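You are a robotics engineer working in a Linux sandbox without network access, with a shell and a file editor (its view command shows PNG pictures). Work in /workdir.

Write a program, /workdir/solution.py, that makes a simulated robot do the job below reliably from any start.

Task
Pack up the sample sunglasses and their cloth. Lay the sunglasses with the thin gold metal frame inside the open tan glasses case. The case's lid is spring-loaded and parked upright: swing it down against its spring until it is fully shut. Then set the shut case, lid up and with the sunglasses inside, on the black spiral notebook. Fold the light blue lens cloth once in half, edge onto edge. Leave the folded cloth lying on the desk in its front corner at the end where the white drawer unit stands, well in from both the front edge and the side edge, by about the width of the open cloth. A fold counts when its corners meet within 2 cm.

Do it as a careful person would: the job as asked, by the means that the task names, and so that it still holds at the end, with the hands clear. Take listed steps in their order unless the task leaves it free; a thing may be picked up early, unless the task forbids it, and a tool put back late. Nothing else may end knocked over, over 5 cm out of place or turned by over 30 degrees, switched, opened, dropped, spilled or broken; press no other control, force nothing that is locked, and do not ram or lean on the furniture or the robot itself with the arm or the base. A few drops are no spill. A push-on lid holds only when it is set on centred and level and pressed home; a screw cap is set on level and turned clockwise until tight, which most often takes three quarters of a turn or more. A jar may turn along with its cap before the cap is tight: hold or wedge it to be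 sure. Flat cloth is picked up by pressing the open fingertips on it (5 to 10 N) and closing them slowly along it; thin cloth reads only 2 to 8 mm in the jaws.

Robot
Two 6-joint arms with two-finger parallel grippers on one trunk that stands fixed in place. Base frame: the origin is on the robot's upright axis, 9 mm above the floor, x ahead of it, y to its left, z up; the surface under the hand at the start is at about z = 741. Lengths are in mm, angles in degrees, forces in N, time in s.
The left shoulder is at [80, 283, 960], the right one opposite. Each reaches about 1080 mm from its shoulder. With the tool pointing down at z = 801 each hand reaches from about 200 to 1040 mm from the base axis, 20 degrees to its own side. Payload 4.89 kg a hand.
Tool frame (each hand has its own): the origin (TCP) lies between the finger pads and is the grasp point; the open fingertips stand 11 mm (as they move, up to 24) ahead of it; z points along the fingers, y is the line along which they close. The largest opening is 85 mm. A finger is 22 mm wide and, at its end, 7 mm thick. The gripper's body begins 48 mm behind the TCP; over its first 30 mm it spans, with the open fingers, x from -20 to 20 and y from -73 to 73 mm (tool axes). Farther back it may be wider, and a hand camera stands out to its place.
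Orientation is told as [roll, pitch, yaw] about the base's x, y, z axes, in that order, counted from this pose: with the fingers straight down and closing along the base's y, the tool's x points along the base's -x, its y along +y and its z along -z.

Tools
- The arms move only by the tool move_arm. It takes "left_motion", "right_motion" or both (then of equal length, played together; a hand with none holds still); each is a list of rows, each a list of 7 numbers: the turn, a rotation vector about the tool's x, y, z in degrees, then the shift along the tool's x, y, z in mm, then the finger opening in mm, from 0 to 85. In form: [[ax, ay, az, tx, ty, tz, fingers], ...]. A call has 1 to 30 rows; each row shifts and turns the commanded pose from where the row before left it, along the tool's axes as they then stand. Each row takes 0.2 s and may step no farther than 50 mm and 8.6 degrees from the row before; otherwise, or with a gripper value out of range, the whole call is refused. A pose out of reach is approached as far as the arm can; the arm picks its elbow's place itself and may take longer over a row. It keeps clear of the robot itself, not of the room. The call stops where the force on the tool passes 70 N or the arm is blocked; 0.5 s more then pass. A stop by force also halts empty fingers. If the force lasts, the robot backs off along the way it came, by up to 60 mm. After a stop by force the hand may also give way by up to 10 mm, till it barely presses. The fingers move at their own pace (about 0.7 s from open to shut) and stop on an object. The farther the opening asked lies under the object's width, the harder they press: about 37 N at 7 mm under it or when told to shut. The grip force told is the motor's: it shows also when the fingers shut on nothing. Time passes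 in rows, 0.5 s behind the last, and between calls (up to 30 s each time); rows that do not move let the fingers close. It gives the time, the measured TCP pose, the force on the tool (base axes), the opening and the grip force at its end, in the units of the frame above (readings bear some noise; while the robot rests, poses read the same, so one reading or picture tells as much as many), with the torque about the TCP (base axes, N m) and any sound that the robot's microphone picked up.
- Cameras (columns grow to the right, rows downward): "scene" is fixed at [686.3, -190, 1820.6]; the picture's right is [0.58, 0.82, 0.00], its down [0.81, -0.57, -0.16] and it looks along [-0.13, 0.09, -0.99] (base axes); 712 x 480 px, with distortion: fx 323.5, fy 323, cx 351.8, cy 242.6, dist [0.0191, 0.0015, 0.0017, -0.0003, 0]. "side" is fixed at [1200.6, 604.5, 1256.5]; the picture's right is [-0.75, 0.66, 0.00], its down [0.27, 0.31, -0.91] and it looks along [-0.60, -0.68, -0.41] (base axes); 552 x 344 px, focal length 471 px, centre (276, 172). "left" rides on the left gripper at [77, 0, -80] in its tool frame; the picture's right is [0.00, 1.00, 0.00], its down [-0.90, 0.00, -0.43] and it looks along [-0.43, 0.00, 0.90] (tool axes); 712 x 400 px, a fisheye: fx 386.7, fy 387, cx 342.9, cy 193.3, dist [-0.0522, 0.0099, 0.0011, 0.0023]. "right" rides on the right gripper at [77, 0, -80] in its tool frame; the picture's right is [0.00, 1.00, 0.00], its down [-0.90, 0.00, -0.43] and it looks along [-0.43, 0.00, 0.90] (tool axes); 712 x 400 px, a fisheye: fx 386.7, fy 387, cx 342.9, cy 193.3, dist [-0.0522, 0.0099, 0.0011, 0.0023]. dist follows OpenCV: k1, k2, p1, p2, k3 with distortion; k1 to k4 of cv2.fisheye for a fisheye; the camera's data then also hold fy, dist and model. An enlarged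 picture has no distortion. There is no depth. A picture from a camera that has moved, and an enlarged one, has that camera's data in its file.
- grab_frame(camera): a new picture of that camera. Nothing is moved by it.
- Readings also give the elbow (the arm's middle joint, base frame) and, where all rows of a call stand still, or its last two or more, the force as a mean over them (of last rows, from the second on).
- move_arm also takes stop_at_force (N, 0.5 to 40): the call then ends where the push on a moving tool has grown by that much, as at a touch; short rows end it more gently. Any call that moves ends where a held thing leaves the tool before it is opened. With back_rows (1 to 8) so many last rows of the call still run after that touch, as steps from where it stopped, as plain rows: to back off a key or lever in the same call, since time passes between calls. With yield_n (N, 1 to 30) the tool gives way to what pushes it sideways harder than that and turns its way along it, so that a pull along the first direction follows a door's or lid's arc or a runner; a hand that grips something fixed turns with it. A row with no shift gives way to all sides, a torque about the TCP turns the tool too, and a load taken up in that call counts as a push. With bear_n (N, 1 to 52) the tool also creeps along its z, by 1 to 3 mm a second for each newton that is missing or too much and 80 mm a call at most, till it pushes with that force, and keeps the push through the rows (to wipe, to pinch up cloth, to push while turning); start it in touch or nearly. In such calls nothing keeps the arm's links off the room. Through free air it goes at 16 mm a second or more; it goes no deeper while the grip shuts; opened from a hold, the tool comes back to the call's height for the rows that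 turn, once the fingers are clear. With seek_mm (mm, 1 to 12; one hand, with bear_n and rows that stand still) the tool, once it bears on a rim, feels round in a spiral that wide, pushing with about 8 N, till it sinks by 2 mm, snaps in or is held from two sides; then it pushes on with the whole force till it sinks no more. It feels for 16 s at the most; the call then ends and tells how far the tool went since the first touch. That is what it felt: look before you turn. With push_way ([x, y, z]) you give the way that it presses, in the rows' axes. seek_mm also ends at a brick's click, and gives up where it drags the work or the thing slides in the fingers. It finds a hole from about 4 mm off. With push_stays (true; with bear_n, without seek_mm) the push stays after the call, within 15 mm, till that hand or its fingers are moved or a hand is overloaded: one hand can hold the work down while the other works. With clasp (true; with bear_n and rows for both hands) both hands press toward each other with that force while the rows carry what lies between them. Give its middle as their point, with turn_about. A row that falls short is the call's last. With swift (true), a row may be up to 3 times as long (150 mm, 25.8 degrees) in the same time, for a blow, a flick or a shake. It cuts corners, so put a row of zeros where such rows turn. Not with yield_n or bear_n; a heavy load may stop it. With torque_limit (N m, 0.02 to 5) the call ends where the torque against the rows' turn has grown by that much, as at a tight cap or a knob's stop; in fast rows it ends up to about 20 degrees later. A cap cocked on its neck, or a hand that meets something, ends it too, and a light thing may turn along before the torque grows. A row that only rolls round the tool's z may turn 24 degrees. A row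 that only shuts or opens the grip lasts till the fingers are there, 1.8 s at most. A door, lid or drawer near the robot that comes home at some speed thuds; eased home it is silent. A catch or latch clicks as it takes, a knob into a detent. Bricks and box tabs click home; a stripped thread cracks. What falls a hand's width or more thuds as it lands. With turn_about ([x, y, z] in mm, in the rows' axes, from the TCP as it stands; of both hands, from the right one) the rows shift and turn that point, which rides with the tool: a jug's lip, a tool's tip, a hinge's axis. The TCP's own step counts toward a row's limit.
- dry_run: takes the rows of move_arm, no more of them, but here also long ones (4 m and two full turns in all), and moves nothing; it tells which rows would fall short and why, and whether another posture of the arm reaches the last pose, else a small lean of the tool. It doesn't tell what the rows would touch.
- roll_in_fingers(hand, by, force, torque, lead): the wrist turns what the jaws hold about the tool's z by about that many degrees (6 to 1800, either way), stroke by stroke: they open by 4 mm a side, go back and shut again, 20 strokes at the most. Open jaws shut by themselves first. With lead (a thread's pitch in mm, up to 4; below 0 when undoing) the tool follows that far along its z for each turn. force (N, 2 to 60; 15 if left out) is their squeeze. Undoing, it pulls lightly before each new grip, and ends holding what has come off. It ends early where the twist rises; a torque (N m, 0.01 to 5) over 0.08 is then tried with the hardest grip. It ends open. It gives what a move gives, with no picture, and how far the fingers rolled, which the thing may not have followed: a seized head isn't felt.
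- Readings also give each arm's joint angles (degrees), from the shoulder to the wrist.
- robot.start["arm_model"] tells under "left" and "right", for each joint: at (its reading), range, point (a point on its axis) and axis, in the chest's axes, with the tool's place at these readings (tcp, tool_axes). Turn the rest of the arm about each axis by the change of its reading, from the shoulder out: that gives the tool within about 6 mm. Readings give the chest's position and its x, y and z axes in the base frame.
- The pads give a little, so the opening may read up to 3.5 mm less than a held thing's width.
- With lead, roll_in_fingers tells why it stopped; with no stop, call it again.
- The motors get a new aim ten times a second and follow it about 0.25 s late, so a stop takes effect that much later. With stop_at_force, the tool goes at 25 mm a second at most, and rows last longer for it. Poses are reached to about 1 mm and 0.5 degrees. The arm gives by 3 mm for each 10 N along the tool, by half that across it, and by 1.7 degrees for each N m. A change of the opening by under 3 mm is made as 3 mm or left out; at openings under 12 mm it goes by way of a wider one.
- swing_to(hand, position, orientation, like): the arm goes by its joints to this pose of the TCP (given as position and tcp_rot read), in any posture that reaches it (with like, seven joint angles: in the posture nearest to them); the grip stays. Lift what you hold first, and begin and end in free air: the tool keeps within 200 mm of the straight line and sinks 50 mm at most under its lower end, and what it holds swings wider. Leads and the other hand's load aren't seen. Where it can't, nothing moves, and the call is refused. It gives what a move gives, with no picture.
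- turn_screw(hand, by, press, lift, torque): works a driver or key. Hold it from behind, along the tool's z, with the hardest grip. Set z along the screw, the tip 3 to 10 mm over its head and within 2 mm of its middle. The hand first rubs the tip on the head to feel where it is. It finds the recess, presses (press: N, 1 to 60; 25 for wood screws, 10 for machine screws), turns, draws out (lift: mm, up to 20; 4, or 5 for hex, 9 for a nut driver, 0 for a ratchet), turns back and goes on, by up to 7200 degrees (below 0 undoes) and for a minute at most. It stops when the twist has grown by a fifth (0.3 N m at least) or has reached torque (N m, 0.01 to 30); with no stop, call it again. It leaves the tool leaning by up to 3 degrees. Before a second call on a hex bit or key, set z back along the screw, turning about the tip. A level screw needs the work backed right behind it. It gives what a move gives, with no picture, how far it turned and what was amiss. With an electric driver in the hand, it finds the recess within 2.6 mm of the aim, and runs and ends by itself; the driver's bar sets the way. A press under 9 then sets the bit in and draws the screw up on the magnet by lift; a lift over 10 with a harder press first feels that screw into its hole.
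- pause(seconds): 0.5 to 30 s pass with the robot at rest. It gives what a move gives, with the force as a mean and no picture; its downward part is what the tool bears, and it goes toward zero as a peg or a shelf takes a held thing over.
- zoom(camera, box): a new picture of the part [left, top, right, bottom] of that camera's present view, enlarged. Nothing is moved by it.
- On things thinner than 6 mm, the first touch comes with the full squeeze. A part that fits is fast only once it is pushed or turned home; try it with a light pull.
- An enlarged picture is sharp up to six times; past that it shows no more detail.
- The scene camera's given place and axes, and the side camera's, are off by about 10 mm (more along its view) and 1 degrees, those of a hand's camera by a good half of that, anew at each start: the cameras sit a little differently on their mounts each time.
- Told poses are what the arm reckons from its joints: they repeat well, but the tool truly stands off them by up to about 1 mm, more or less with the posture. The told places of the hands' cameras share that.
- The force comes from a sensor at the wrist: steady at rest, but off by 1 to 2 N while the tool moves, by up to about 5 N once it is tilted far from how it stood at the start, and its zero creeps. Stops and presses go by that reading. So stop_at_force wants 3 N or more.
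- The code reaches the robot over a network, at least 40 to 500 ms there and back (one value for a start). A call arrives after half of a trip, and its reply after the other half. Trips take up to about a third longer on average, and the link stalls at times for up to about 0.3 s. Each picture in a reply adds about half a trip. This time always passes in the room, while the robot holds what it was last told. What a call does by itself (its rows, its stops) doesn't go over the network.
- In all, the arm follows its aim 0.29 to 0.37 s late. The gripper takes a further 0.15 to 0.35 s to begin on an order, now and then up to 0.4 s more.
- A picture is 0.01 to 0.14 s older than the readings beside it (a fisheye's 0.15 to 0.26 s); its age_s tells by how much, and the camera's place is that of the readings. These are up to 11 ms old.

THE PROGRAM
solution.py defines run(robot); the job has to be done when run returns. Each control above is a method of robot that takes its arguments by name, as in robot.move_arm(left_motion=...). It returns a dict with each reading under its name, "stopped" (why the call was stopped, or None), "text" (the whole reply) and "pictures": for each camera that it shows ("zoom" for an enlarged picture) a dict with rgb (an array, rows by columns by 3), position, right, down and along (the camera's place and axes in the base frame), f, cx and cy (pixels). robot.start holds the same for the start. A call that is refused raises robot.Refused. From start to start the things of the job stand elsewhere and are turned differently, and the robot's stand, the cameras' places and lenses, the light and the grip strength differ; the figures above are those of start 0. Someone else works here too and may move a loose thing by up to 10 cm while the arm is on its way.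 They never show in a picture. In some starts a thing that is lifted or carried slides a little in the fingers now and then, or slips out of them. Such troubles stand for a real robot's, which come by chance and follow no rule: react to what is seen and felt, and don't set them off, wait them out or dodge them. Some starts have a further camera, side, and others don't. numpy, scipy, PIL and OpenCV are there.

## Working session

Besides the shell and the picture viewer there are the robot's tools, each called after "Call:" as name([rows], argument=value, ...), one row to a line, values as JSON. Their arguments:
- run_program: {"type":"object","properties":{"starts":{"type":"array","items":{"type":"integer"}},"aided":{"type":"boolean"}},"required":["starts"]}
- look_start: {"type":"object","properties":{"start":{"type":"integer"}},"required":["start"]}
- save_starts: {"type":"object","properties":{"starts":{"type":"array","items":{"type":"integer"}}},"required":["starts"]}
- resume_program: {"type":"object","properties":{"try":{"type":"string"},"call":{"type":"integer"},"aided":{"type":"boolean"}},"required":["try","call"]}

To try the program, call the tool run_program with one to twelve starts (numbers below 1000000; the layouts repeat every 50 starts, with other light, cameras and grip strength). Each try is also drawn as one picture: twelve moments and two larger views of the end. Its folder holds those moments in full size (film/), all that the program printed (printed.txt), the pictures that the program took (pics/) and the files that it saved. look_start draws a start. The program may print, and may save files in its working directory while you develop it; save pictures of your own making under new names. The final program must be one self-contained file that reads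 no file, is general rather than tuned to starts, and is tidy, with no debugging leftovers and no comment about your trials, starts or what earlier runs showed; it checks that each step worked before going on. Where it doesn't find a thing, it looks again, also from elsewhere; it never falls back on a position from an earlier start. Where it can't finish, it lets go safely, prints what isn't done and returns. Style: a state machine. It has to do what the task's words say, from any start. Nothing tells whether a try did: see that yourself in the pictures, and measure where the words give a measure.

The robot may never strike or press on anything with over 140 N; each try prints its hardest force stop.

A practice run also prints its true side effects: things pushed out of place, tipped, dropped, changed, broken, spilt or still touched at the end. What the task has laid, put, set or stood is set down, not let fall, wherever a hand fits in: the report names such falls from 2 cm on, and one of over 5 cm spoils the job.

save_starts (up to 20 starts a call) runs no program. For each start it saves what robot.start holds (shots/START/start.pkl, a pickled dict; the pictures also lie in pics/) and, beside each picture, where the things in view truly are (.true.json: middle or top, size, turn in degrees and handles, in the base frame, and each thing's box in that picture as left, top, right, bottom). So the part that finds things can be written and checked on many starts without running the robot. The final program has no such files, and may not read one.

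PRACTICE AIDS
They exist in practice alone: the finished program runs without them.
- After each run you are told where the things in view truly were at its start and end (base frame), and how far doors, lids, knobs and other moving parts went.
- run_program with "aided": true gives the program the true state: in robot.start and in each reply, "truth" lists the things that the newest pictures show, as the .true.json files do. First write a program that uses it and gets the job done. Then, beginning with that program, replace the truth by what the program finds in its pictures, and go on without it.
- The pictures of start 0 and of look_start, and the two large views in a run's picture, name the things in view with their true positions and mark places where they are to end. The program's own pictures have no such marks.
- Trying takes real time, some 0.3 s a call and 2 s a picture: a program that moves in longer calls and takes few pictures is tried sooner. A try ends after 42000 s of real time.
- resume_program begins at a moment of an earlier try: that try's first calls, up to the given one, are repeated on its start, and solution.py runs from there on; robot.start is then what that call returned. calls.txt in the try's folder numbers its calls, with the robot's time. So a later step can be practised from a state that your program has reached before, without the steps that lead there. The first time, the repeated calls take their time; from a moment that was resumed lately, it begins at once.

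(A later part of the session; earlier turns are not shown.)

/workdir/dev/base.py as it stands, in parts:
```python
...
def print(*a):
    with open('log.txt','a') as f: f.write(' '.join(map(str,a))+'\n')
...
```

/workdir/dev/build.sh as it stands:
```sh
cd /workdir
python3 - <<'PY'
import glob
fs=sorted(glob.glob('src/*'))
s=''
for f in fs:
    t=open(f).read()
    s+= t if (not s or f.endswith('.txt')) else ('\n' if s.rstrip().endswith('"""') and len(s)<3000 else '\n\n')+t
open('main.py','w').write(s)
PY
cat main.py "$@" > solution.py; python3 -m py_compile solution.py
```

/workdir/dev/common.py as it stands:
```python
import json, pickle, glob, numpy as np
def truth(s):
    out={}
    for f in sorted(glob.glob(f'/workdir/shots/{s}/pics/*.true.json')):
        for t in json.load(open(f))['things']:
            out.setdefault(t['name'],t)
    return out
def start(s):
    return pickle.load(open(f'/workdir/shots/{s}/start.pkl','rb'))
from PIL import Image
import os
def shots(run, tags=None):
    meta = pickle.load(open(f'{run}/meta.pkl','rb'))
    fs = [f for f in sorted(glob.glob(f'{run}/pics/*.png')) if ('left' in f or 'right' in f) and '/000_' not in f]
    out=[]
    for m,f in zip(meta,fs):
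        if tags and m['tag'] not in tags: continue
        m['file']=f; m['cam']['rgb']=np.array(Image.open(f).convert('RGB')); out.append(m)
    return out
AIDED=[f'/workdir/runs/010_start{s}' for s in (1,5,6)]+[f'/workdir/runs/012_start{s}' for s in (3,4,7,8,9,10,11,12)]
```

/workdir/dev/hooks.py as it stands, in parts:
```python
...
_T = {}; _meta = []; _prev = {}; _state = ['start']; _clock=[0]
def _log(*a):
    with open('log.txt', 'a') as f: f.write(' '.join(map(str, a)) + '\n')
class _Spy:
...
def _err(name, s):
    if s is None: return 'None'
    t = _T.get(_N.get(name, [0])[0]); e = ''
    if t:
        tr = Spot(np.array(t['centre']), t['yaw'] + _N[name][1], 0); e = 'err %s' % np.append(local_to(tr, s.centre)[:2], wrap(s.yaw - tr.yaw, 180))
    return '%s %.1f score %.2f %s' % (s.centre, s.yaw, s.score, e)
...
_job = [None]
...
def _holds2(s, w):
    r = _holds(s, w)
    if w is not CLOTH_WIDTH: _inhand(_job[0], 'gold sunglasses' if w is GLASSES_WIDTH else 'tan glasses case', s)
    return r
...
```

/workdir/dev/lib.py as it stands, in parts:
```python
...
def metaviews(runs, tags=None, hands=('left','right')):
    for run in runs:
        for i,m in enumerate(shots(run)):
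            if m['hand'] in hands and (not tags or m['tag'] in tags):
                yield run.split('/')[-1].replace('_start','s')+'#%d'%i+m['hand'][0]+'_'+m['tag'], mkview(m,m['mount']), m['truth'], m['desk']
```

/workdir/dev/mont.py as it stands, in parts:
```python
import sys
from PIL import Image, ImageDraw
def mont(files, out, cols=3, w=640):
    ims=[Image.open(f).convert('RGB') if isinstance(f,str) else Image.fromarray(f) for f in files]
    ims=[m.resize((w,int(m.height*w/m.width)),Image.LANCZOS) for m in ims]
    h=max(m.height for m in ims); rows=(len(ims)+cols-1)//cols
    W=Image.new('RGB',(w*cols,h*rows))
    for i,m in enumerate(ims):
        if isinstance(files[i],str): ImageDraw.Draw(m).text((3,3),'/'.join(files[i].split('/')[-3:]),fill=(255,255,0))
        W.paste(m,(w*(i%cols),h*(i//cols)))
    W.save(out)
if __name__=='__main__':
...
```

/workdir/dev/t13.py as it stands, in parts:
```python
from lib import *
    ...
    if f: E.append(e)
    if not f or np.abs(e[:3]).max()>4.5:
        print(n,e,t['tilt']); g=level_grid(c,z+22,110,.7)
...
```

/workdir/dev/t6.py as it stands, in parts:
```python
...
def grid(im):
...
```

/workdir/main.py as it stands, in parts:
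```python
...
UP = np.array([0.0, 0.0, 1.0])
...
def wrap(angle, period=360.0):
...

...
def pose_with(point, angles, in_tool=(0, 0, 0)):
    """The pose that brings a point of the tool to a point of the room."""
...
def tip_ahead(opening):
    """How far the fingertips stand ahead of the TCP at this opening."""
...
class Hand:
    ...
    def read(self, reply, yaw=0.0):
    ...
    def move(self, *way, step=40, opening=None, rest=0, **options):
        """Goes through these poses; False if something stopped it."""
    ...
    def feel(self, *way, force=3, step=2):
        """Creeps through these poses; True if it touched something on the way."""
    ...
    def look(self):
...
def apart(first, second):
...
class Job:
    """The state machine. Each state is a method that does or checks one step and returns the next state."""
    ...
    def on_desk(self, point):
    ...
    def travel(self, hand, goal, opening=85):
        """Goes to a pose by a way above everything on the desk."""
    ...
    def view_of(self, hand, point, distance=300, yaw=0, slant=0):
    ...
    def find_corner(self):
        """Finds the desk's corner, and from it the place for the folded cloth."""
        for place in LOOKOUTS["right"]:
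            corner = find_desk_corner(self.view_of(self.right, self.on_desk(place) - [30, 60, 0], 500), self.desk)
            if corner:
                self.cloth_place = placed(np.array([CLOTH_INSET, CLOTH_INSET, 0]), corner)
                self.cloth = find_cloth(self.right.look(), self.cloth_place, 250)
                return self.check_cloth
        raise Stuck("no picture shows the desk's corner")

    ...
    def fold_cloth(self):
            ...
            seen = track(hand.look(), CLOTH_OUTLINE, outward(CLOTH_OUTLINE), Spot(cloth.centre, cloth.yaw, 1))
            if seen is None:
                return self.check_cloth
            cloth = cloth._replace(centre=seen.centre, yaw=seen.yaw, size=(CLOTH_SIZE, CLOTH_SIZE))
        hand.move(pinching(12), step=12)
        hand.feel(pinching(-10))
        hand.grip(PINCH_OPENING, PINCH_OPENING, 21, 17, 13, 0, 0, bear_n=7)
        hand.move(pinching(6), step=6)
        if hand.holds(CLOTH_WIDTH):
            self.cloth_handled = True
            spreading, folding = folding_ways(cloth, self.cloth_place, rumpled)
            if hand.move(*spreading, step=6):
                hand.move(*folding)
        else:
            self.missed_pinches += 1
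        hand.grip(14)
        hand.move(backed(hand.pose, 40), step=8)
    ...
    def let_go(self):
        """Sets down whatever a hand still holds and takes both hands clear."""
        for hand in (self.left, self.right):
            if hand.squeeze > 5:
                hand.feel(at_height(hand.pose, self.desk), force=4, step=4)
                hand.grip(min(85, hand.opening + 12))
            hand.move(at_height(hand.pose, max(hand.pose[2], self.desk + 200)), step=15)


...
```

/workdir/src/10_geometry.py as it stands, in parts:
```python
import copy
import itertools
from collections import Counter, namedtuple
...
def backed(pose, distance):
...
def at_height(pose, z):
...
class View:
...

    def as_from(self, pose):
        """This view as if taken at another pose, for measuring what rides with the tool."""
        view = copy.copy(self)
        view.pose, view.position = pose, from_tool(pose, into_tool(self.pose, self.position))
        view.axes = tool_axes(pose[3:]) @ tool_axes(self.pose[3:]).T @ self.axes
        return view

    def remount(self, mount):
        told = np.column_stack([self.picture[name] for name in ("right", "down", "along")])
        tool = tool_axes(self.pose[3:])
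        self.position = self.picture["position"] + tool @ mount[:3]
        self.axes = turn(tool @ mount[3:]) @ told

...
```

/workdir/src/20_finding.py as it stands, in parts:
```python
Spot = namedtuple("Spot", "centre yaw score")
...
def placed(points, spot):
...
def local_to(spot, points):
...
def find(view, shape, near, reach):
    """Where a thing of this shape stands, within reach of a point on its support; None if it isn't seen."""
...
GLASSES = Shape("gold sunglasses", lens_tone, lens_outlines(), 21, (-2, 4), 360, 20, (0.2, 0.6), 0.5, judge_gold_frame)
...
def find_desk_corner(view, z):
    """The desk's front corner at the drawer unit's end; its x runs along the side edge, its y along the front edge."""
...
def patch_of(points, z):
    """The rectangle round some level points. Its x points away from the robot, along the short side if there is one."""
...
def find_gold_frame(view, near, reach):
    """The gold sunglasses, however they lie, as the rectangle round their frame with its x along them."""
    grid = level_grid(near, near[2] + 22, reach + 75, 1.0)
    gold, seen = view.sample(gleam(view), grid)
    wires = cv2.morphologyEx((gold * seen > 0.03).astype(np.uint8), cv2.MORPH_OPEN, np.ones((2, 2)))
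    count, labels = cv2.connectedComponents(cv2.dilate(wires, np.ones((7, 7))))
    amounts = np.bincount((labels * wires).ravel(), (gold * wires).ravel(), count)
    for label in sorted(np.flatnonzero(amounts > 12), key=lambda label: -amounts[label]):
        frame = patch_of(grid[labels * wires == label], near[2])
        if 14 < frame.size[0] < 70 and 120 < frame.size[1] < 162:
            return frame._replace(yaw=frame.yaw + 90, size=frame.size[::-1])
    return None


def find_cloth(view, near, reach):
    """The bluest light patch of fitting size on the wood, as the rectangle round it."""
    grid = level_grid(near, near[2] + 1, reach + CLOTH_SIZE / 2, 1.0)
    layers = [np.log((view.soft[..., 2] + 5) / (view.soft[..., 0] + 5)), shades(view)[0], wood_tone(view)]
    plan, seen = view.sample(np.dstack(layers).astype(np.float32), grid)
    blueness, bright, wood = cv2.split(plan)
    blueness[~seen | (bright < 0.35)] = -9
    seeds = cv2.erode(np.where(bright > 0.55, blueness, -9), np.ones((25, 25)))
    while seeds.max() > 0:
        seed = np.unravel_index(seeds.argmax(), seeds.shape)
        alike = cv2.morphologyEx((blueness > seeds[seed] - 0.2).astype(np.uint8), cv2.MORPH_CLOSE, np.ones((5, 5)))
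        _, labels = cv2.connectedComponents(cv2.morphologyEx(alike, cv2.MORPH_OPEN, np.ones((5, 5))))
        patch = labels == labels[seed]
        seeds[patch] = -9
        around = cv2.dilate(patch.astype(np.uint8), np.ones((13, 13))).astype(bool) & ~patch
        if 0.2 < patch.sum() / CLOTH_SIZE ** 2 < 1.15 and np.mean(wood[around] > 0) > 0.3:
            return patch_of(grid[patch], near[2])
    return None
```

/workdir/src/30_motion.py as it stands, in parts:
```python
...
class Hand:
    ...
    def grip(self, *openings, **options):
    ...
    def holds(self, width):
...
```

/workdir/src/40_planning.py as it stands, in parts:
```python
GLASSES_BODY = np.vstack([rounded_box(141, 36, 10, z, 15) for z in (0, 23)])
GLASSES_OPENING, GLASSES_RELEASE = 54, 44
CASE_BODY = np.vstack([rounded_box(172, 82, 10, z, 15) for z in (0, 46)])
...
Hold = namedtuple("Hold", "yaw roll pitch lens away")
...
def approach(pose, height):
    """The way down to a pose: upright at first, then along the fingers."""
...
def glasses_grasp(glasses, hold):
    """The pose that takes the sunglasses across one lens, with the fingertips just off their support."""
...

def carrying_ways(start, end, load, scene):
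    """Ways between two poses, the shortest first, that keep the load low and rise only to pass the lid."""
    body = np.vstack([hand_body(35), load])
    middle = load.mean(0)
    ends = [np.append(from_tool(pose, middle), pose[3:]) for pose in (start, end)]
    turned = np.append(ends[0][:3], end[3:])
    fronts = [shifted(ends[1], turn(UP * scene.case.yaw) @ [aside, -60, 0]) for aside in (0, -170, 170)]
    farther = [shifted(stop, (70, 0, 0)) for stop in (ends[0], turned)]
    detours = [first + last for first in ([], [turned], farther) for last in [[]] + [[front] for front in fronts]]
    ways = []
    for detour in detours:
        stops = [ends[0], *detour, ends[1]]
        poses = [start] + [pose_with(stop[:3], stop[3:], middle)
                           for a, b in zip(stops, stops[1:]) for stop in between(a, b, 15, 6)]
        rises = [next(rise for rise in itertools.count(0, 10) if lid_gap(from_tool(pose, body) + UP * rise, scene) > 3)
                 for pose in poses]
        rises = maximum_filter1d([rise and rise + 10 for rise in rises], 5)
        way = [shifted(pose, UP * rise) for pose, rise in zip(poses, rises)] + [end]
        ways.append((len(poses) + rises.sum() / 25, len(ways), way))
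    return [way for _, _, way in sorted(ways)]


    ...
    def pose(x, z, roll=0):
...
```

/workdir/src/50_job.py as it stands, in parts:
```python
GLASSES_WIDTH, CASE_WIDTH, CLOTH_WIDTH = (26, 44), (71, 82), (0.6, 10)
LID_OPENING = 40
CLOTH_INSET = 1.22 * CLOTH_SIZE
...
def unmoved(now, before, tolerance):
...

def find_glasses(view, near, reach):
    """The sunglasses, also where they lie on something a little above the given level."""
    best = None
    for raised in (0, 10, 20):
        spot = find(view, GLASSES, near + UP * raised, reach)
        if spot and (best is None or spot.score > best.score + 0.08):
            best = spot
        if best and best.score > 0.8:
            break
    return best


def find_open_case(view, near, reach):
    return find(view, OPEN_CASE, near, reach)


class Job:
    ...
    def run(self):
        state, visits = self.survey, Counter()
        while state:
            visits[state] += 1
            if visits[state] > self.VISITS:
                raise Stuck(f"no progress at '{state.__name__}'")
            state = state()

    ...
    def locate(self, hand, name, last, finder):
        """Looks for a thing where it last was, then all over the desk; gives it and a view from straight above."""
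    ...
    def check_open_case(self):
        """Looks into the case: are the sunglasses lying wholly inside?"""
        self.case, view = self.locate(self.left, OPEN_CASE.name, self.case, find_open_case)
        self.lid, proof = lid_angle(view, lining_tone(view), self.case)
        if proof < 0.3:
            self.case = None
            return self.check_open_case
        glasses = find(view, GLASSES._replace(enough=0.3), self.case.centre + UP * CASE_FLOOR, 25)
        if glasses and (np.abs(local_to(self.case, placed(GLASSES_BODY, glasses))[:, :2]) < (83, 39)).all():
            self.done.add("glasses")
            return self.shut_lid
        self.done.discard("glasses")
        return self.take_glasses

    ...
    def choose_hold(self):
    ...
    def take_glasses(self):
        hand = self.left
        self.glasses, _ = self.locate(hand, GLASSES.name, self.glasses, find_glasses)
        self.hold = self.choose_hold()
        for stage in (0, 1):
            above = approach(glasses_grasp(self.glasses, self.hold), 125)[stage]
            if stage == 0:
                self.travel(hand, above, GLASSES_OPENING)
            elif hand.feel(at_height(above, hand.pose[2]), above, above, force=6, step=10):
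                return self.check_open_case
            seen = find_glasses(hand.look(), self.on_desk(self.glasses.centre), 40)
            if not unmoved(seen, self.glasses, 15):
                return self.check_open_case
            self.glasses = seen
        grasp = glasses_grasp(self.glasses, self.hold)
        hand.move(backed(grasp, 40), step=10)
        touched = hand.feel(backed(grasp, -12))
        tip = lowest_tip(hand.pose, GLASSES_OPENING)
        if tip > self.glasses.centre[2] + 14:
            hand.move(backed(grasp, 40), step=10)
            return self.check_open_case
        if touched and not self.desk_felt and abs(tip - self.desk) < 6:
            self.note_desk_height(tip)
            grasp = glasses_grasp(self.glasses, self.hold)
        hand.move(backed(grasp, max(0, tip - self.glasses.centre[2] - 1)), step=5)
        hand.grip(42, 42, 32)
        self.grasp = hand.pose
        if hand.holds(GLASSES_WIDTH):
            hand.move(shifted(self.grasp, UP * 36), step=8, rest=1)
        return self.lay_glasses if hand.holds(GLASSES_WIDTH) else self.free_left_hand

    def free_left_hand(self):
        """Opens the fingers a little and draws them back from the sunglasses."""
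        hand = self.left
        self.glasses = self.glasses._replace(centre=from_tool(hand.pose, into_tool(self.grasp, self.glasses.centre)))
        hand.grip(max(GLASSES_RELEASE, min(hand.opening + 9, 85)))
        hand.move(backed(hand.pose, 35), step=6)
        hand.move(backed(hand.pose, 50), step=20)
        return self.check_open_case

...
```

```bash
cd /workdir && python3 - <<'EOF'
p='src/20_finding.py'; s=open(p).read()
old=s[s.index("    wires = cv2.morphologyEx((gold * seen"):s.index("def find_cloth")]
new='''    for least, join in ((0.03, 7), (0.02, 9), (0.045, 7), (0.013, 9), (0.02, 17)):
        wires = cv2.morphologyEx((gold * seen > least).astype(np.uint8), cv2.MORPH_OPEN, np.ones((2, 2)))
        labels = cv2.connectedComponents(cv2.dilate(wires, np.ones((join, join))))[1] * wires
        amounts = np.bincount(labels.ravel(), (gold * wires).ravel())
        for label in sorted(np.flatnonzero(amounts > 10), key=lambda label: -amounts[label]):
            frame = patch_of(grid[labels == label], near[2])
            if 14 < frame.size[0] < 70 and 128 < frame.size[1] < 158:
                return frame._replace(yaw=frame.yaw + 90, size=frame.size[::-1])
    return None


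'''
s=s.replace(old,new); open(p,'w').write(s)
EOF
sed -i 's/if not f or np.abs(e\[:3\]).max()>4.5:/if not f or np.abs(e[:3]).max()>4 or t["tilt"]>20 or abs(e[4]-39.5)>4:/' dev/t13.py
bash dev/build.sh dev/hooks.py; cd dev && time python3 t13.py
```

```text
015s34#12l_check_open_case [ -1.17  10.04  -2.77 144.05  33.16] 54
015s34#13l_take_glasses [ -1.82  14.16   3.96 144.02  28.74] 54
020s22#8l_take_glasses [ -1.03   4.18   3.98 140.25  38.33] 1
020s22#13l_take_glasses [ -0.34  -6.99   0.19 134.77  32.26] 99
56 [ -1.     1.4    0.05 142.03  39.35] [1.41 2.58 1.24 1.84 2.15] [ -3.25  -6.99  -2.77 134.77  28.74] [  1.75  14.16   3.98 144.28  41.98]
FALSE 1l [818.05 401.99 755.  ] [142.42  33.61]
FALSE 2r [ 666.64 -211.16  746.  ] [151.  16.]
FALSE 3l [1014.72  256.81  754.  ] [130.82  39.85]
FALSE 3r [848.76 160.92 754.  ] [144.18  22.32]
FALSE 4l [941.61 413.72 757.  ] [131.49  57.22]
FALSE 4r [ 667.88 -273.12  757.  ] [156.71  16.34]
FALSE 6l [592.62 202.7  742.  ] [138.08  14.33]
FALSE 7l [662.99 378.9  742.  ] [144.9   56.61]
FALSE 8l [839.69 279.05 755.  ] [149.89  36.45]
FALSE 8r [ 727.72 -476.73  755.  ] [131.47  33.67]
FALSE 9l [950.38 352.11 751.  ] [135.71  39.33]
FALSE 10r [ 687.16 -513.85  740.  ] [145.49  32.91]
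FALSE 11r [ 710.32 -308.78  749.  ] [128.13  25.34]
FALSE 12l [967.92 464.56 746.  ] [130.21  53.69]
FALSE 12r [ 672.21 -537.19  746.  ] [140.  33.]
FALSE 13r [588.32 273.69 749.  ] [139.15  23.75]
FALSE 14l [1010.8   440.78  748.  ] [131.08  40.41]
FALSE 17l [846.56 306.38 752.  ] [148.57  23.71]
FALSE 17r [ 770.73 -456.52  752.  ] [153.93  32.85]
FALSE 18r [ 726.62 -565.82  745.  ] [150.12  33.39]
FALSE 19r [ 654.37 -524.76  757.  ] [130.19  26.92]
FALSE 20l [547.09 277.18 756.  ] [131.46  28.43]
FALSE 21l [529.65 -36.83 746.  ] [129.75  53.51]
FALSE 21r [ 747.85 -477.38  746.  ] [140.34  35.23]
FALSE 22l [984.28 356.74 752.  ] [129.07  36.34]
FALSE 23r [ 679.07 -459.93  741.  ] [145.31  54.84]
FALSE 24l [836.7  407.75 755.  ] [153.6   32.87]
FALSE 24r [727.89 -80.94 755.  ] [144.38  16.88]
FALSE 25r [ 668.33 -485.83  750.  ] [129.76  32.03]
FALSE 26r [ 640.18 -408.68  756.  ] [148.04  61.62]
FALSE 27r [865.52 121.74 744.  ] [134.68  41.14]
FALSE 28r [ 652.64 -468.37  745.  ] [153.  44.]
FALSE 29r [ 721.36 -443.95  758.  ] [149.51  31.58]
FALSE 30l [829.47 321.94 746.  ] [131.15  37.31]
FALSE 30r [773.98 234.7  746.  ] [140.04  37.44]
FALSE 31l [1046.53  251.8   760.  ] [132.52  38.48]
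FALSE 31r [ 679.5  -267.12  760.  ] [152.5   15.01]
FALSE 32l [794.96 358.85 744.  ] [138.59  48.03]
FALSE 33r [ 680.23 -400.21  741.  ] [140.11  65.16]
FALSE 34l [843.21 346.16 751.  ] [147.22  17.11]
FALSE 36r [ 660.92 -199.18  752.  ] [152.51  18.06]
FALSE 37l [1048.54  249.7   758.  ] [148.11  42.32]
FALSE 37r [ 714.15 -608.9   758.  ] [152.27  33.65]
FALSE 39l [1038.8   369.21  757.  ] [154.41  44.25]
FALSE 39r [ 660.24 -375.44  757.  ] [151.43  62.39]
real	0m15.334s
user	0m15.088s
sys	0m0.902s
```

View /workdir/dev/m.png

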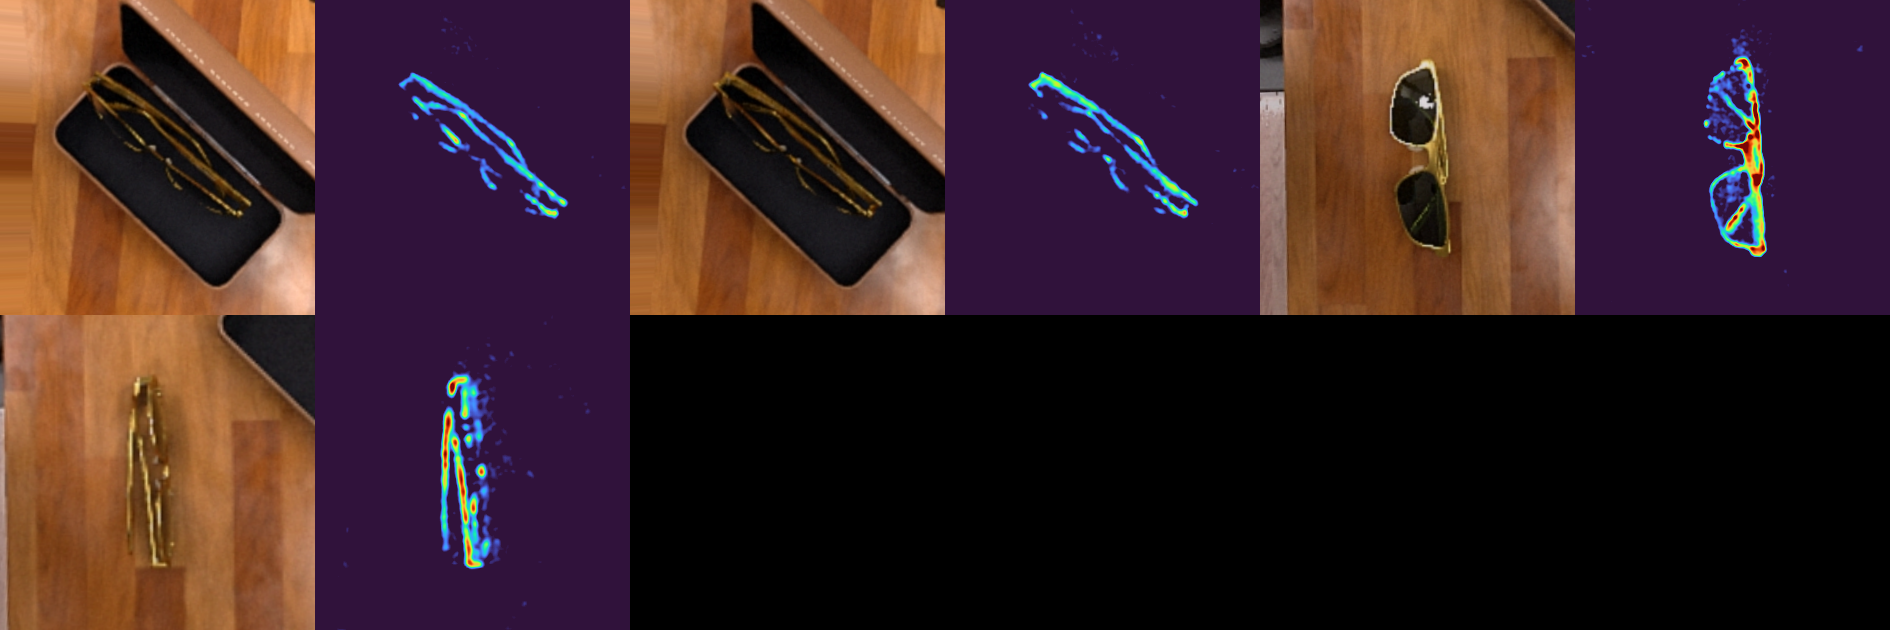

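```bash
cd /workdir && cat > dev/t15.py <<'EOF'
from lib import *
R=sorted(glob.glob('/workdir/runs/01[45]*')+glob.glob('/workdir/runs/02*'))
k=0
for n,v,T,z in metaviews(R,('check_open_case',)):
    if 'gold sunglasses' not in T: continue
    c=np.array([*T['tan glasses case']['centre'][:2],z]); g=np.array(T['gold sunglasses']['centre'])
    f=find_gold_frame(v,c,100); k+=1
    if f and apart(f.centre,g)>25: print(n,local_to(Spot(c,T['tan glasses case']['yaw'],0),f.centre),f.size)
print(k)
EOF
(cd dev; python3 t15.py); cat > dev/x2.py <<'EOF'
def run(robot):
    robot=_Spy(robot); job=Job(robot); _job[0]=job; h=job.left; job.desk=752.5
    def G():
        h.look(); t=_T['gold sunglasses']; _log('GL',t['centre'],t['yaw'],t['tilt'],t['foot_top_z'],_T['gold sunglasses outer arm']['now']); return Spot(job.on_desk(t['centre']),t['yaw'],0)
    job.view_of(h,np.array([390,342,752.]),320)
    g=G()
    side=SIDE
    def P(y,z,o=45): return pose_with(placed(np.array([0,y*side,z]),g),(0,0,wrap(g.yaw+90)),UP*tip_ahead(o))
    job.travel(h,P(-38,70),45); h.feel(P(-38,28))
    for y in (-25,-15,-5,5,15,25):
        h.move(P(y,28),step=5,rest=1); G()
    job.view_of(h,np.array([390,342,752.]),320); G()
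SIDE=-1
EOF
bash dev/build.sh dev/hooks.py dev/x2.py
```

```text
50
```

Call:
resume_program(try="020_start22", call=35, aided=true)

```text
start 22: the program ran to its end; ended at 94 s after 21 calls; force stops 0; side effects: none; picture: runs/021_start22/film.png
truly, at the start (base frame, mm): gold sunglasses middle [376.0, 379.0, 768.0], turned -95.0 degrees; tan case top [514.0, 268.0, 754.0], turned -136.0 degrees; tan case lid middle [556.0, 224.0, 810.0], turned to 100.0 degrees (shut 0.0, open 100.0); tan glasses case middle [514.0, 268.0, 763.0], turned -136.0 degrees; notebook middle [461.0, 70.0, 758.0], turned -103.0 degrees; lens cloth middle [457.0, -161.0, 752.0], its own corners [[378.0, -91.0, 752.0], [386.0, -240.0, 752.0], [536.0, -232.0, 752.0], [528.0, -82.0, 752.0]], 100% lying open; desk right corner top [457.0, -166.0, 752.0], turned -91.0 degrees; caliper slide middle [655.0, -101.0, 755.0], slid to 0.0 (shut 0.0, open 150.0); caliper middle [651.0, -168.0, 754.0], turned -91.0 degrees; eraser middle [660.0, 5.0, 758.0], turned -21.0 degrees; gold sunglasses inner arm middle [389.0, 391.0, 759.0], turned to -0.0 degrees (shut 0.0, open 86.0); gold sunglasses outer arm middle [389.0, 366.0, 755.0], turned to 1.2 degrees (shut 0.0, open 86.0); black felt pen middle [868.0, 496.0, 757.0], turned -49.0 degrees; sunglasses sketch middle [856.0, 599.0, 752.0], its own corners [[683.0, 633.0, 752.0], [779.0, 440.0, 752.0], [1029.0, 564.0, 752.0], [933.0, 758.0, 752.0]], 100% lying open; black felt pen cap middle [717.0, 153.0, 759.0], turned -121.0 degrees; ruler roller middle [839.0, 255.0, 761.0], turned to 0.1 degrees (shut 0.0, open 360.0)
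truly, at the end (base frame, mm): gold sunglasses middle [351.0, 344.0, 771.0], turned -97.0 degrees; tan case top [514.0, 268.0, 754.0], turned -136.0 degrees; tan case lid middle [556.0, 224.0, 810.0], turned to 100.0 degrees (shut 0.0, open 100.0); tan glasses case middle [514.0, 268.0, 763.0], turned -136.0 degrees; notebook middle [461.0, 70.0, 758.0], turned -103.0 degrees; lens cloth middle [457.0, -161.0, 752.0], its own corners [[378.0, -91.0, 752.0], [386.0, -240.0, 752.0], [536.0, -232.0, 752.0], [528.0, -82.0, 752.0]], 100% lying open; desk right corner top [457.0, -166.0, 752.0], turned -91.0 degrees; gold sunglasses inner arm middle [342.0, 358.0, 761.0], turned to -0.0 degrees (shut 0.0, open 86.0); gold sunglasses outer arm middle [330.0, 334.0, 760.0], turned to 5.1 degrees (shut 0.0, open 86.0); black felt pen cap middle [717.0, 153.0, 759.0], turned -121.0 degrees; caliper middle [651.0, -168.0, 754.0], turned -91.0 degrees
truly, parts that move: tan case lid turns from 0 (shut) to 100 (open) degrees: 100 at the start, 100 to 100 on the way, 100 at the end; caliper slide slides from 0 (shut) to 150 (open) mm: 0 at the start, 0 to 0 on the way, 0 at the end; gold sunglasses inner arm turns from 0 (shut) to 86 (open) degrees: -0 at the start, -0 to -0 on the way, -0 at the end; gold sunglasses outer arm turns from 0 (shut) to 86 (open) degrees: 1.2 at the start, 1.2 to 5.6 on the way, 5.1 at the end; ruler roller turns from 0 (shut) to 360 (open) degrees: 0.1 at the start, 0.1 to 0.1 on the way, 0.1 at the end
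```

```bash
cd /workdir && d=$(ls -d runs/* | tail -1); echo $d; grep -v "pic\|MOVED" $d/log.txt | cut -c1-150; python3 dev/mont.py 4 460 $(ls $d/pics/*left*.png | sed -n '3p;4p;5p;6p;7p;8p;9p;10p')
```

```text
runs/021_start22
  71.0 l [441.1, 340.8, 972.6] [0.1, 17.1, 0.2] F [0.6, -0.3, 1.5] open 85.1 0.1  
GL [390.0, 342.0, 771.0] -94.0 99 [751.0, 790.0] 5.2
  73.5 l [427.4, 339.5, 843.5] [0.1, 0.0, -4.3] F [0.3, 0.1, 0.4] open 45.1 0.1  
  78.7 l [427.4, 339.7, 801.6] [0.1, 0.0, -3.8] F [0.5, 0.0, 0.6] open 45.1 0.1 {'stop_at_force': 3} 
  80.4 l [415.6, 339.7, 801.3] [0.1, 0.0, -3.8] F [0.6, 0.3, 0.1] open 45.1 0.1  
GL [390.0, 342.0, 771.0] -94.0 99 [751.0, 790.0] 5.2
  82.2 l [404.6, 341.8, 801.1] [0.1, 0.0, -4.3] F [0.6, -0.2, 0.2] open 45.1 0.0  
GL [390.0, 342.0, 771.0] -94.0 99 [751.0, 790.0] 5.2
  83.9 l [394.5, 341.7, 801.4] [-0.2, 0.1, -4.0] F [0.8, -0.1, 0.2] open 45.1 0.1  
GL [380.0, 342.0, 771.0] -97.0 99 [751.0, 790.0] 5.2
  85.5 l [385.6, 342.0, 801.1] [-0.2, 0.1, -4.0] F [0.6, 0.4, 0.2] open 45.1 0.1  
GL [372.0, 343.0, 771.0] -95.0 99 [751.0, 790.0] 5.1
  87.4 l [374.7, 343.6, 801.5] [0.2, -0.2, -4.0] F [0.8, 0.5, 0.5] open 45.1 0.1  
GL [362.0, 344.0, 771.0] -94.0 99 [751.0, 790.0] 5.1
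  89.1 l [365.5, 343.7, 801.0] [-0.2, 0.1, -4.0] F [0.3, -0.1, 0.0] open 45.1 0.1  
GL [351.0, 344.0, 771.0] -97.0 99 [751.0, 790.0] 5.1
  91.2 l [364.9, 343.1, 902.3] [-0.2, 0.0, -4.0] F [0.0, 0.4, 0.1] open 45.1 0.1  
  93.0 l [440.5, 341.9, 973.0] [0.3, 17.1, -0.1] F [0.8, 0.0, 1.7] open 85.1 0.0  
GL [351.0, 344.0, 771.0] -97.0 99 [751.0, 790.0] 5.1
```

View /workdir/dev/m.png

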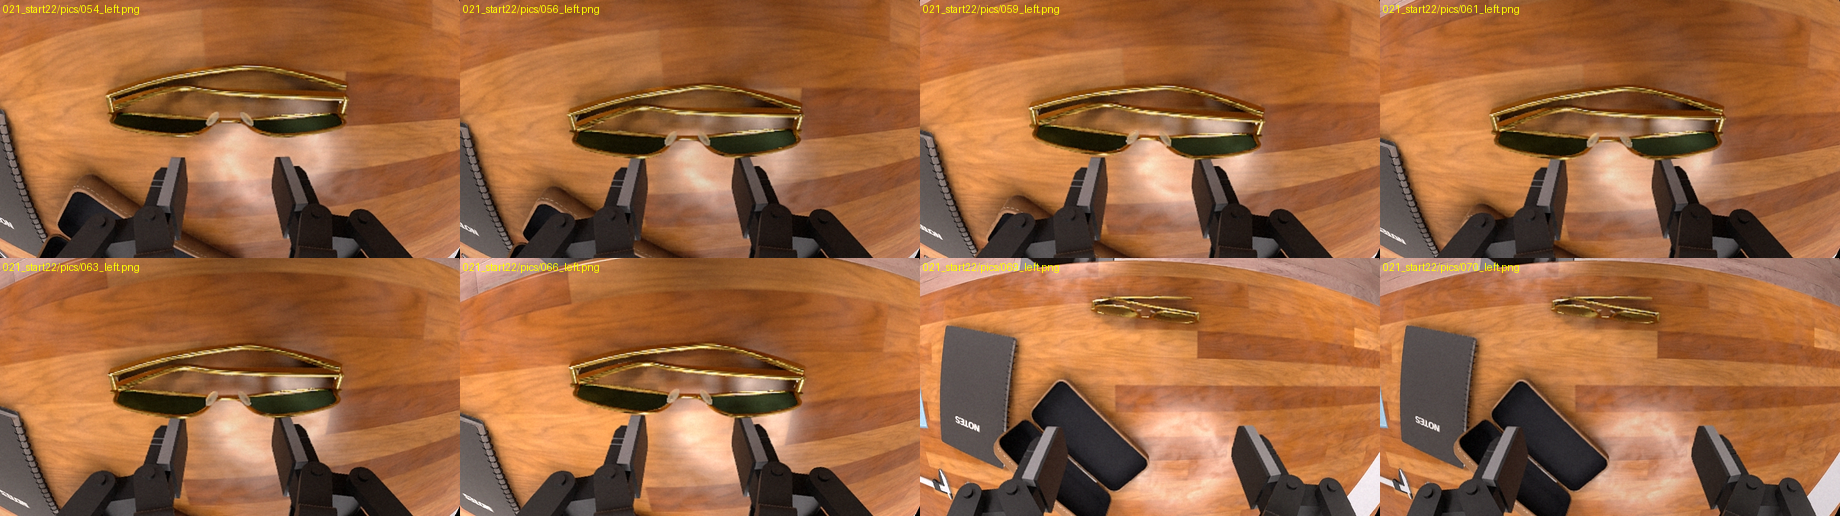

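```bash
cd /workdir && python3 - <<'EOF'
import re
def sub(p,old,new):
    s=open(p).read(); assert s.count(old)==1,(p,old,s.count(old)); open(p,'w').write(s.replace(old,new))
def cut(p,a,b,new):
    s=open(p).read(); i=s.index(a); j=s.index(b,i); open(p,'w').write(s[:i]+new+s[j:])
G,F,M,P,J,C=['src/'+n for n in ('10_geometry.py','20_finding.py','30_motion.py','40_planning.py','50_job.py','60_cloth.py.txt')]
open('dev/ed.py','w').write('''def sub(p,old,new):
    s=open(p).read(); assert s.count(old)==1,(p,old,s.count(old)); open(p,'w').write(s.replace(old,new))
def cut(p,a,b,new):
    s=open(p).read(); i=s.index(a); j=s.index(b,i); open(p,'w').write(s[:i]+new+s[j:])
G,F,M,P,J,C=['/workdir/src/'+n for n in ('10_geometry.py','20_finding.py','30_motion.py','40_planning.py','50_job.py','60_cloth.py.txt')]
''')
sub(G,"import copy\n","")
cut(G,"    def as_from","    def remount","")
cut(J,"def find_glasses(view","def find_open_case","")
sub(J,"GLASSES_WIDTH, CASE_WIDTH, CLOTH_WIDTH = (26, 44), (71, 82), (0.6, 10)","GLASSES_WIDTH, CASE_WIDTH, CLOTH_THICKNESS = (10, 46), (71, 82), 0.6")
cut(J,"        glasses = find(view, GLASSES._replace(enough=0.3)","    def carrying_way",'''        frame = find_gold_frame(view, self.case.centre, 60) if self.hold else None
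        if frame and (np.abs(local_to(self.case, frame.points)[:, :2]) < (81, 36)).all():
            self.done.add("glasses")
            return self.shut_lid
        self.done.discard("glasses")
        return self.take_glasses

    def find_glasses(self, view, near, reach):
        """The sunglasses by their lenses; near where they left the fingers, also by their frame alone."""
        spot = find(view, GLASSES, near, reach)
        if spot is None and self.hold:
            frame = find_gold_frame(view, self.on_desk(self.glasses.centre), 100)
            return frame and Spot(frame.centre, frame.yaw, 0)
        return spot

''')
cut(J,"        self.glasses, _ = self.locate(hand, GLASSES.name","        grasp = glasses_grasp(self.glasses, self.hold)\n        hand.move(backed(grasp, 40), step=10)",'''        self.glasses, _ = self.locate(hand, GLASSES.name, self.glasses, self.find_glasses)
        self.hold = self.choose_hold()
        for stage in (0, 1):
            above = approach(glasses_grasp(self.glasses, self.hold), 125)[stage]
            if stage == 0:
                self.travel(hand, above, GLASSES_OPENING)
            elif hand.feel(at_height(above, hand.pose[2]), above, above, force=6, step=10):
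                return self.check_open_case
            if self.glasses.score:
                seen = find(hand.look(), GLASSES, self.glasses.centre, 40)
                if not unmoved(seen, self.glasses, 15):
                    return self.check_open_case
                self.glasses = seen
''')
sub(J,"""        hand.grip(42, 42, 32)
""","""        hand.grip(42, 42, 32)
        while hand.squeeze < 5 and hand.asked > GLASSES_WIDTH[0] + 4:
            hand.grip(hand.asked - 4)
""")
sub(J,"hand.grip(max(GLASSES_RELEASE, min(hand.opening + 9, 85)))","hand.grip(min(hand.opening + 10, 85))")
sub(P,"GLASSES_OPENING, GLASSES_RELEASE = 54, 44","GLASSES_OPENING = 54")
sub(C,"if hand.holds(CLOTH_WIDTH):","if hand.opening > CLOTH_THICKNESS:")
sub(C,"if hand.squeeze > 5:","if hand.squeeze > 5 or hand.asked == 0:")
cut(C,"            corner = find_desk_corner(","                return self.check_cloth",'''            view = self.view_of(self.right, self.on_desk(place) - [30, 60, 0], 500)
            corner = find_desk_corner(view, self.desk)
            if corner:
                self.cloth_place = placed(np.array([CLOTH_INSET, CLOTH_INSET, 0]), corner)
                self.cloth = find_cloth(view, self.cloth_place, 250)
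''')
sub('dev/hooks.py',"    if w is not CLOTH_WIDTH: _inhand","    _inhand")
sub('dev/hooks.py',"state, visits = self.survey, Counter()","state, visits = _first(self), Counter()")
open('dev/hooks.py','a').write('''
def _first(job): return job.survey
_fg = find_gold_frame
def find_gold_frame(*a):
    f = _fg(*a); t = _T.get('gold sunglasses')
    _log('   frame', f and (_err('gold sunglasses', Spot(f.centre, f.yaw, 0)), f.size, _job[0].case and np.abs(local_to(_job[0].case, f.points)[:, :2]).max(0)), t and (t.get('tilt'), t['foot_top_z'])); return f
''')
EOF
cat > dev/mkresume.py <<'EOF'
# usage: mkresume.py run state [extra python]  -> dev/xr.py
import sys,pickle,numpy as np
meta=pickle.load(open(f'/workdir/runs/{sys.argv[1]}/meta.pkl','rb'))
import re
cal=re.findall(r'cal \(array\((\[.*?\])\)',open(f'/workdir/runs/{sys.argv[1]}/log.txt').read())
L=[m for m in meta if m['hand']=='left'][-1]; R=[m for m in meta if m['hand']=='right'][-1]
rm=R['mount'].tolist() if R['mount'].any() else eval(cal[-1] if len(cal)>2 else cal[0])
T=[m for m in meta if m['tag']!='survey'][0]['truth']
keep={k:T[k] for k in ('gold sunglasses','tan glasses case','notebook')}
open('/workdir/dev/xr.py','w').write(f'''
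def _first(job):
    for k,v in {keep!r}.items(): _T.setdefault(k,v)
    job.left.mount=np.array({L['mount'].tolist()}); job.right.mount=np.array({rm}); job.desk={float(L['desk'])}; job.desk_felt=True
    sp=lambda n,a=0: Spot(job.on_desk(_T[n]['centre']),_T[n]['yaw']+a,1)
    job.glasses,job.case,job.notebook,job.lid=sp('gold sunglasses'),sp('tan glasses case'),sp('notebook',90),100
    job.hold=Hold(0,0,0,1,1)
    {sys.argv[3] if len(sys.argv)>3 else ''}
    return job.{sys.argv[2]}
''')
EOF
cat > dev/stop_lid.py <<'EOF'
def _redirect(job, state): return None if state == job.take_case else state
EOF
python3 dev/mkresume.py 020_start22 check_open_case && bash dev/build.sh dev/hooks.py dev/xr.py dev/stop_lid.py
cat > dev/last.sh <<'EOF'
cd /workdir; d=$(ls -d runs/* | tail -1); echo $d; grep -v "   pic" $d/log.txt | sed 's/np.float64//g' | cut -c1-${1:-170}
EOF
```

```text
(no output)
```

Call:
resume_program(try="020_start22", call=35, aided=true)

```text
start 22: the program ran to its end; ended at 150 s after 41 calls; force stops 0; side effects: none; picture: runs/022_start22/film.png
truly, at the start (base frame, mm): gold sunglasses middle [376.0, 379.0, 768.0], turned -95.0 degrees; tan case top [514.0, 268.0, 754.0], turned -136.0 degrees; tan case lid middle [556.0, 224.0, 810.0], turned to 100.0 degrees (shut 0.0, open 100.0); tan glasses case middle [514.0, 268.0, 763.0], turned -136.0 degrees; notebook middle [461.0, 70.0, 758.0], turned -103.0 degrees; lens cloth middle [457.0, -161.0, 752.0], its own corners [[378.0, -91.0, 752.0], [386.0, -240.0, 752.0], [536.0, -232.0, 752.0], [528.0, -82.0, 752.0]], 100% lying open; desk right corner top [457.0, -166.0, 752.0], turned -91.0 degrees; caliper slide middle [655.0, -101.0, 755.0], slid to 0.0 (shut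 0.0, open 150.0); caliper middle [651.0, -168.0, 754.0], turned -91.0 degrees; eraser middle [660.0, 5.0, 758.0], turned -21.0 degrees; gold sunglasses inner arm middle [389.0, 391.0, 759.0], turned to -0.0 degrees (shut 0.0, open 86.0); gold sunglasses outer arm middle [389.0, 366.0, 755.0], turned to 1.2 degrees (shut 0.0, open 86.0); black felt pen middle [868.0, 496.0, 757.0], turned -49.0 degrees; sunglasses sketch middle [856.0, 599.0, 752.0], its own corners [[683.0, 633.0, 752.0], [779.0, 440.0, 752.0], [1029.0, 564.0, 752.0], [933.0, 758.0, 752.0]], 100% lying open; black felt pen cap middle [717.0, 153.0, 759.0], turned -121.0 degrees; ruler roller middle [839.0, 255.0, 761.0], turned to 0.1 degrees (shut 0.0, open 360.0)
truly, at the end (base frame, mm): gold sunglasses middle [521.0, 258.0, 773.0], turned -134.0 degrees; tan case top [517.0, 263.0, 754.0], turned -135.0 degrees; tan case lid middle [517.0, 263.0, 789.0], turned to 0.1 degrees (shut 0.0, open 100.0); tan glasses case middle [517.0, 263.0, 763.0], turned -135.0 degrees; notebook middle [461.0, 70.0, 758.0], turned -103.0 degrees; lens cloth middle [457.0, -161.0, 752.0], its own corners [[378.0, -91.0, 752.0], [386.0, -240.0, 752.0], [536.0, -232.0, 752.0], [528.0, -82.0, 752.0]], 100% lying open; desk right corner top [457.0, -166.0, 752.0], turned -91.0 degrees; black felt pen cap middle [717.0, 153.0, 759.0], turned -121.0 degrees; ruler roller middle [839.0, 255.0, 761.0], turned to 0.1 degrees (shut 0.0, open 360.0); rolling ruler middle [857.0, 265.0, 762.0], turned -61.0 degrees; eraser middle [660.0, 5.0, 758.0], turned -21.0 degrees; sports frame study sheet middle [911.0, 307.0, 752.0], its own corners [[769.0, 412.0, 753.0], [774.0, 196.0, 752.0], [1053.0, 201.0, 752.0], [1049.0,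 417.0, 752.0]], 100% lying open; caliper middle [651.0, -168.0, 754.0], turned -91.0 degrees; black felt pen middle [868.0, 496.0, 757.0], turned -49.0 degrees; caliper slide middle [655.0, -101.0, 755.0], slid to 0.0 (shut 0.0, open 150.0)
truly, parts that move: tan case lid turns from 0 (shut) to 100 (open) degrees: 100 at the start, 0 to 100 on the way, 0.1 at the end; caliper slide slides from 0 (shut) to 150 (open) mm: 0 at the start, 0 to 0 on the way, 0 at the end; gold sunglasses inner arm turns from 0 (shut) to 86 (open) degrees: -0 at the start, -0 to -0 on the way, -0 at the end; gold sunglasses outer arm turns from 0 (shut) to 86 (open) degrees: 1.2 at the start, 1 to 5.2 on the way, 1.9 at the end; ruler roller turns from 0 (shut) to 360 (open) degrees: 0.1 at the start, 0.1 to 0.1 on the way, 0.1 at the end
```

```bash
cd /workdir && bash dev/last.sh
```

```text
runs/022_start22
STATE check_open_case desk 752.9 100 
  71.0 l [565.0, 267.9, 973.2] [0.1, 17.0, 0.1] F [0.5, 0.0, 1.7] open 85.1 0.1  
   find open case [514.6 268.  752.9] -135.9 score 1.00 err [-0.5  0.4  0.1]
   frame None (99, [751.0, 790.0])
STATE take_glasses desk 752.9 100 
  73.4 l [440.8, 341.4, 973.5] [0.1, 17.0, 0.1] F [1.0, 0.0, 1.6] open 85.1 0.1  
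   find gold sunglasses None
   frame ('[382.7 343.3 752.9] 86.3 score 0.00 err [-0.8 -7.4  0.3]', array([133.1,  31. ]), array([ 89.8, 192.6])) (99, [751.0, 790.0])
  78.2 l [380.6, 314.8, 905.7] [0.0, 0.1, 86.3] F [0.4, -0.1, 0.1] open 54.4 0.2  
  82.8 l [380.3, 314.4, 820.3] [0.0, 0.2, 86.2] F [0.3, 0.0, 0.1] open 54.4 0.1 {'stop_at_force': 6} 
  83.9 l [381.1, 313.7, 820.4] [0.0, 0.1, 86.2] F [0.2, 0.1, 0.5] open 54.4 0.0  
  90.0 l [381.4, 314.2, 772.2] [0.0, 0.1, 86.2] F [0.8, 0.3, 1.1] open 54.4 0.1 {'stop_at_force': 3} stopped in row 27 (left hand): the force on the tool changed by as mu
  91.2 l [380.0, 314.6, 779.7] [0.1, -0.4, 86.6] F [0.2, 0.3, 0.0] open 54.4 0.0  
  94.1 l [380.0, 314.6, 779.7] [0.1, -0.3, 86.6] F [0.2, 0.4, -0.1] open 32.3 0.0  
  96.1 l [380.0, 314.6, 779.7] [0.1, -0.3, 86.6] F [0.2, 0.3, 0.4] open 28.5 0.0  
  98.0 l [380.0, 314.6, 779.7] [0.1, -0.3, 86.6] F [-0.3, 0.6, 0.3] open 24.3 0.5  
  100.0 l [380.6, 314.6, 781.8] [0.1, -0.4, 86.6] F [-0.8, 0.5, 5.9] open 21.1 18.2  
      MOVED gold sunglasses [390. 342. 771.] [385. 342. 772.] -92.0 95 
      INHAND gold sunglasses [-27.5  -2.8  10. ] 1 95
  102.0 l [380.6, 314.7, 815.5] [0.2, -0.3, 86.6] F [0.4, 0.3, -0.5] open 21.1 24.3  
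      MOVED gold sunglasses [385. 342. 772.] [385. 342. 805.] -92.0 95 
      INHAND gold sunglasses [-27.5  -2.8  10.6] 1 95
STATE lay_glasses desk 752.9 100 Hold(yaw=(86.33221435546875), roll=0, pitch=0, lens=-1, away=-1)
  105.7 l [487.9, 254.4, 820.6] [-10.3, -0.1, 44.4] F [-0.1, 0.9, -0.5] open 21.1 24.6  
      MOVED gold sunglasses [385. 342. 805.] [511. 271. 811.] -134.0 85 
      INHAND gold sunglasses [-28.1  -2.5  10.3] 2 85
   fit 64 moved [ 0.5 -0.8] -0.2 score 0.98
  106.9 l [487.9, 254.4, 816.7] [-9.7, 0.0, 43.9] F [0.2, 0.9, -0.3] open 21.1 24.0  
      MOVED gold sunglasses [511. 271. 811.] [511. 270. 807.] -134.0 85 
  111.2 l [491.0, 250.4, 786.4] [-9.7, 0.0, 44.0] F [-0.1, 0.9, -0.4] open 21.1 23.2 {'stop_at_force': 3} stopped in row 18 (left hand): the force on the tool changed by 
      MOVED gold sunglasses [511. 270. 807.] [513. 266. 777.] -133.0 86 
STATE free_left_hand desk 752.9 100 
  113.3 l [490.9, 250.4, 786.5] [-9.7, 0.0, 44.0] F [-0.1, 1.0, -0.1] open 31.2 0.2  
      MOVED gold sunglasses [513. 266. 777.] [517. 262. 773.] -135.0 101 
  115.3 l [487.0, 254.8, 821.1] [-9.8, 0.0, 44.0] F [0.2, 0.9, -0.5] open 31.2 0.1  
  116.8 l [480.9, 261.0, 870.4] [-9.8, 0.0, 44.0] F [-0.2, 1.1, -0.7] open 31.2 0.1  
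STATE check_open_case desk 752.9 100 
  118.0 l [480.7, 261.1, 902.7] [-9.7, 0.0, 44.0] F [-0.1, 0.9, -0.3] open 31.2 0.0  
  120.6 l [563.3, 269.0, 973.7] [-0.4, 16.7, 0.1] F [1.0, -0.2, 1.5] open 85.1 0.1  
   find open case [514.8 267.9 752.9] -135.9 score 1.00 err [-0.5  0.6  0.1]
   frame ('[512.9 269.7 752.9] 46.0 score 0.00 err [-2.6 -8.3  1. ]', array([135.5,  22.6]), array([67.2, 13.9])) (101, [753.0, 793.0])
STATE shut_lid desk 752.9 100 
  123.7 l [559.9, 222.1, 901.6] [0.2, 0.3, -45.8] F [0.3, 0.2, 0.3] open 40.3 0.0  
   fit 121 moved [-0.   0.1] 0.2 score 0.95
  125.2 l [559.2, 221.3, 885.2] [-0.4, 0.2, -45.8] F [0.4, 0.4, 0.7] open 40.3 0.0  
  127.7 l [560.6, 221.4, 872.7] [-0.2, -0.3, -46.3] F [0.1, 0.3, 1.1] open 40.3 0.1 {'stop_at_force': 3} stopped in row 10 (left hand): the force on the tool changed by a
  134.2 l [510.3, 272.9, 866.8] [0.3, -0.2, -45.8] F [0.6, -0.1, 0.2] open 40.3 0.1 {'bear_n': 5} 
      MOVED tan case lid [556. 224. 810.] [531. 250. 813.] None None 46.1
  139.7 l [498.6, 284.5, 816.3] [0.1, 0.3, -45.8] F [0.2, -0.1, 1.8] open 40.3 0.7 {'stop_at_force': 8} stopped in row 24 (left hand): the force on the tool changed by as
      SOUND ['click']
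      MOVED gold sunglasses [517. 262. 773.] [521. 258. 773.] -134.0 100 
      MOVED tan case lid [531. 250. 813.] [517. 263. 789.] None None 0.0
      MOVED tan glasses case [514. 268. 763.] [517. 263. 763.] -135.0 0 
  140.9 l [498.5, 284.5, 824.0] [0.1, 0.3, -45.8] F [0.1, -0.1, -0.5] open 40.3 0.0  
  142.8 l [498.3, 284.5, 816.6] [0.1, 0.3, -45.8] F [0.3, 0.0, 1.1] open 40.3 0.2 {'stop_at_force': 3} stopped in row 6 (left hand): the force on the tool changed by as m
STATE check_shut_case desk 752.9 100 
  144.4 l [498.1, 285.0, 903.0] [0.1, 0.3, -45.8] F [-0.2, 0.0, -0.5] open 40.3 0.0  
  147.1 l [511.3, 69.8, 974.4] [-0.3, 17.1, -0.1] F [1.0, 0.0, 1.5] open 85.1 0.1  
   find shut case [515.  250.1 765.9] 46.1 score 0.87 err [10.5  7.7  1.1]
   find notebook [460.6  69.  752.9] 166.5 score 0.91 err [-0.2 -1.  -0.5]
  150.0 l [565.6, 268.3, 974.2] [-0.1, 16.9, -0.1] F [0.5, -0.3, 1.6] open 85.1 0.0  
   find shut case [518.1 263.2 752.9] 45.0 score 0.73 err [-0.9  0.7 -0. ]
   find shut case [515.7 255.5 765.9] 48.3 score 0.75 err [6.2 4.4 3.3]
END 150.0 {'check_open_case': 2, 'take_glasses': 1, 'lay_glasses': 1, 'free_left_hand': 1, 'shut_lid': 1, 'check_shut_case': 1}
```

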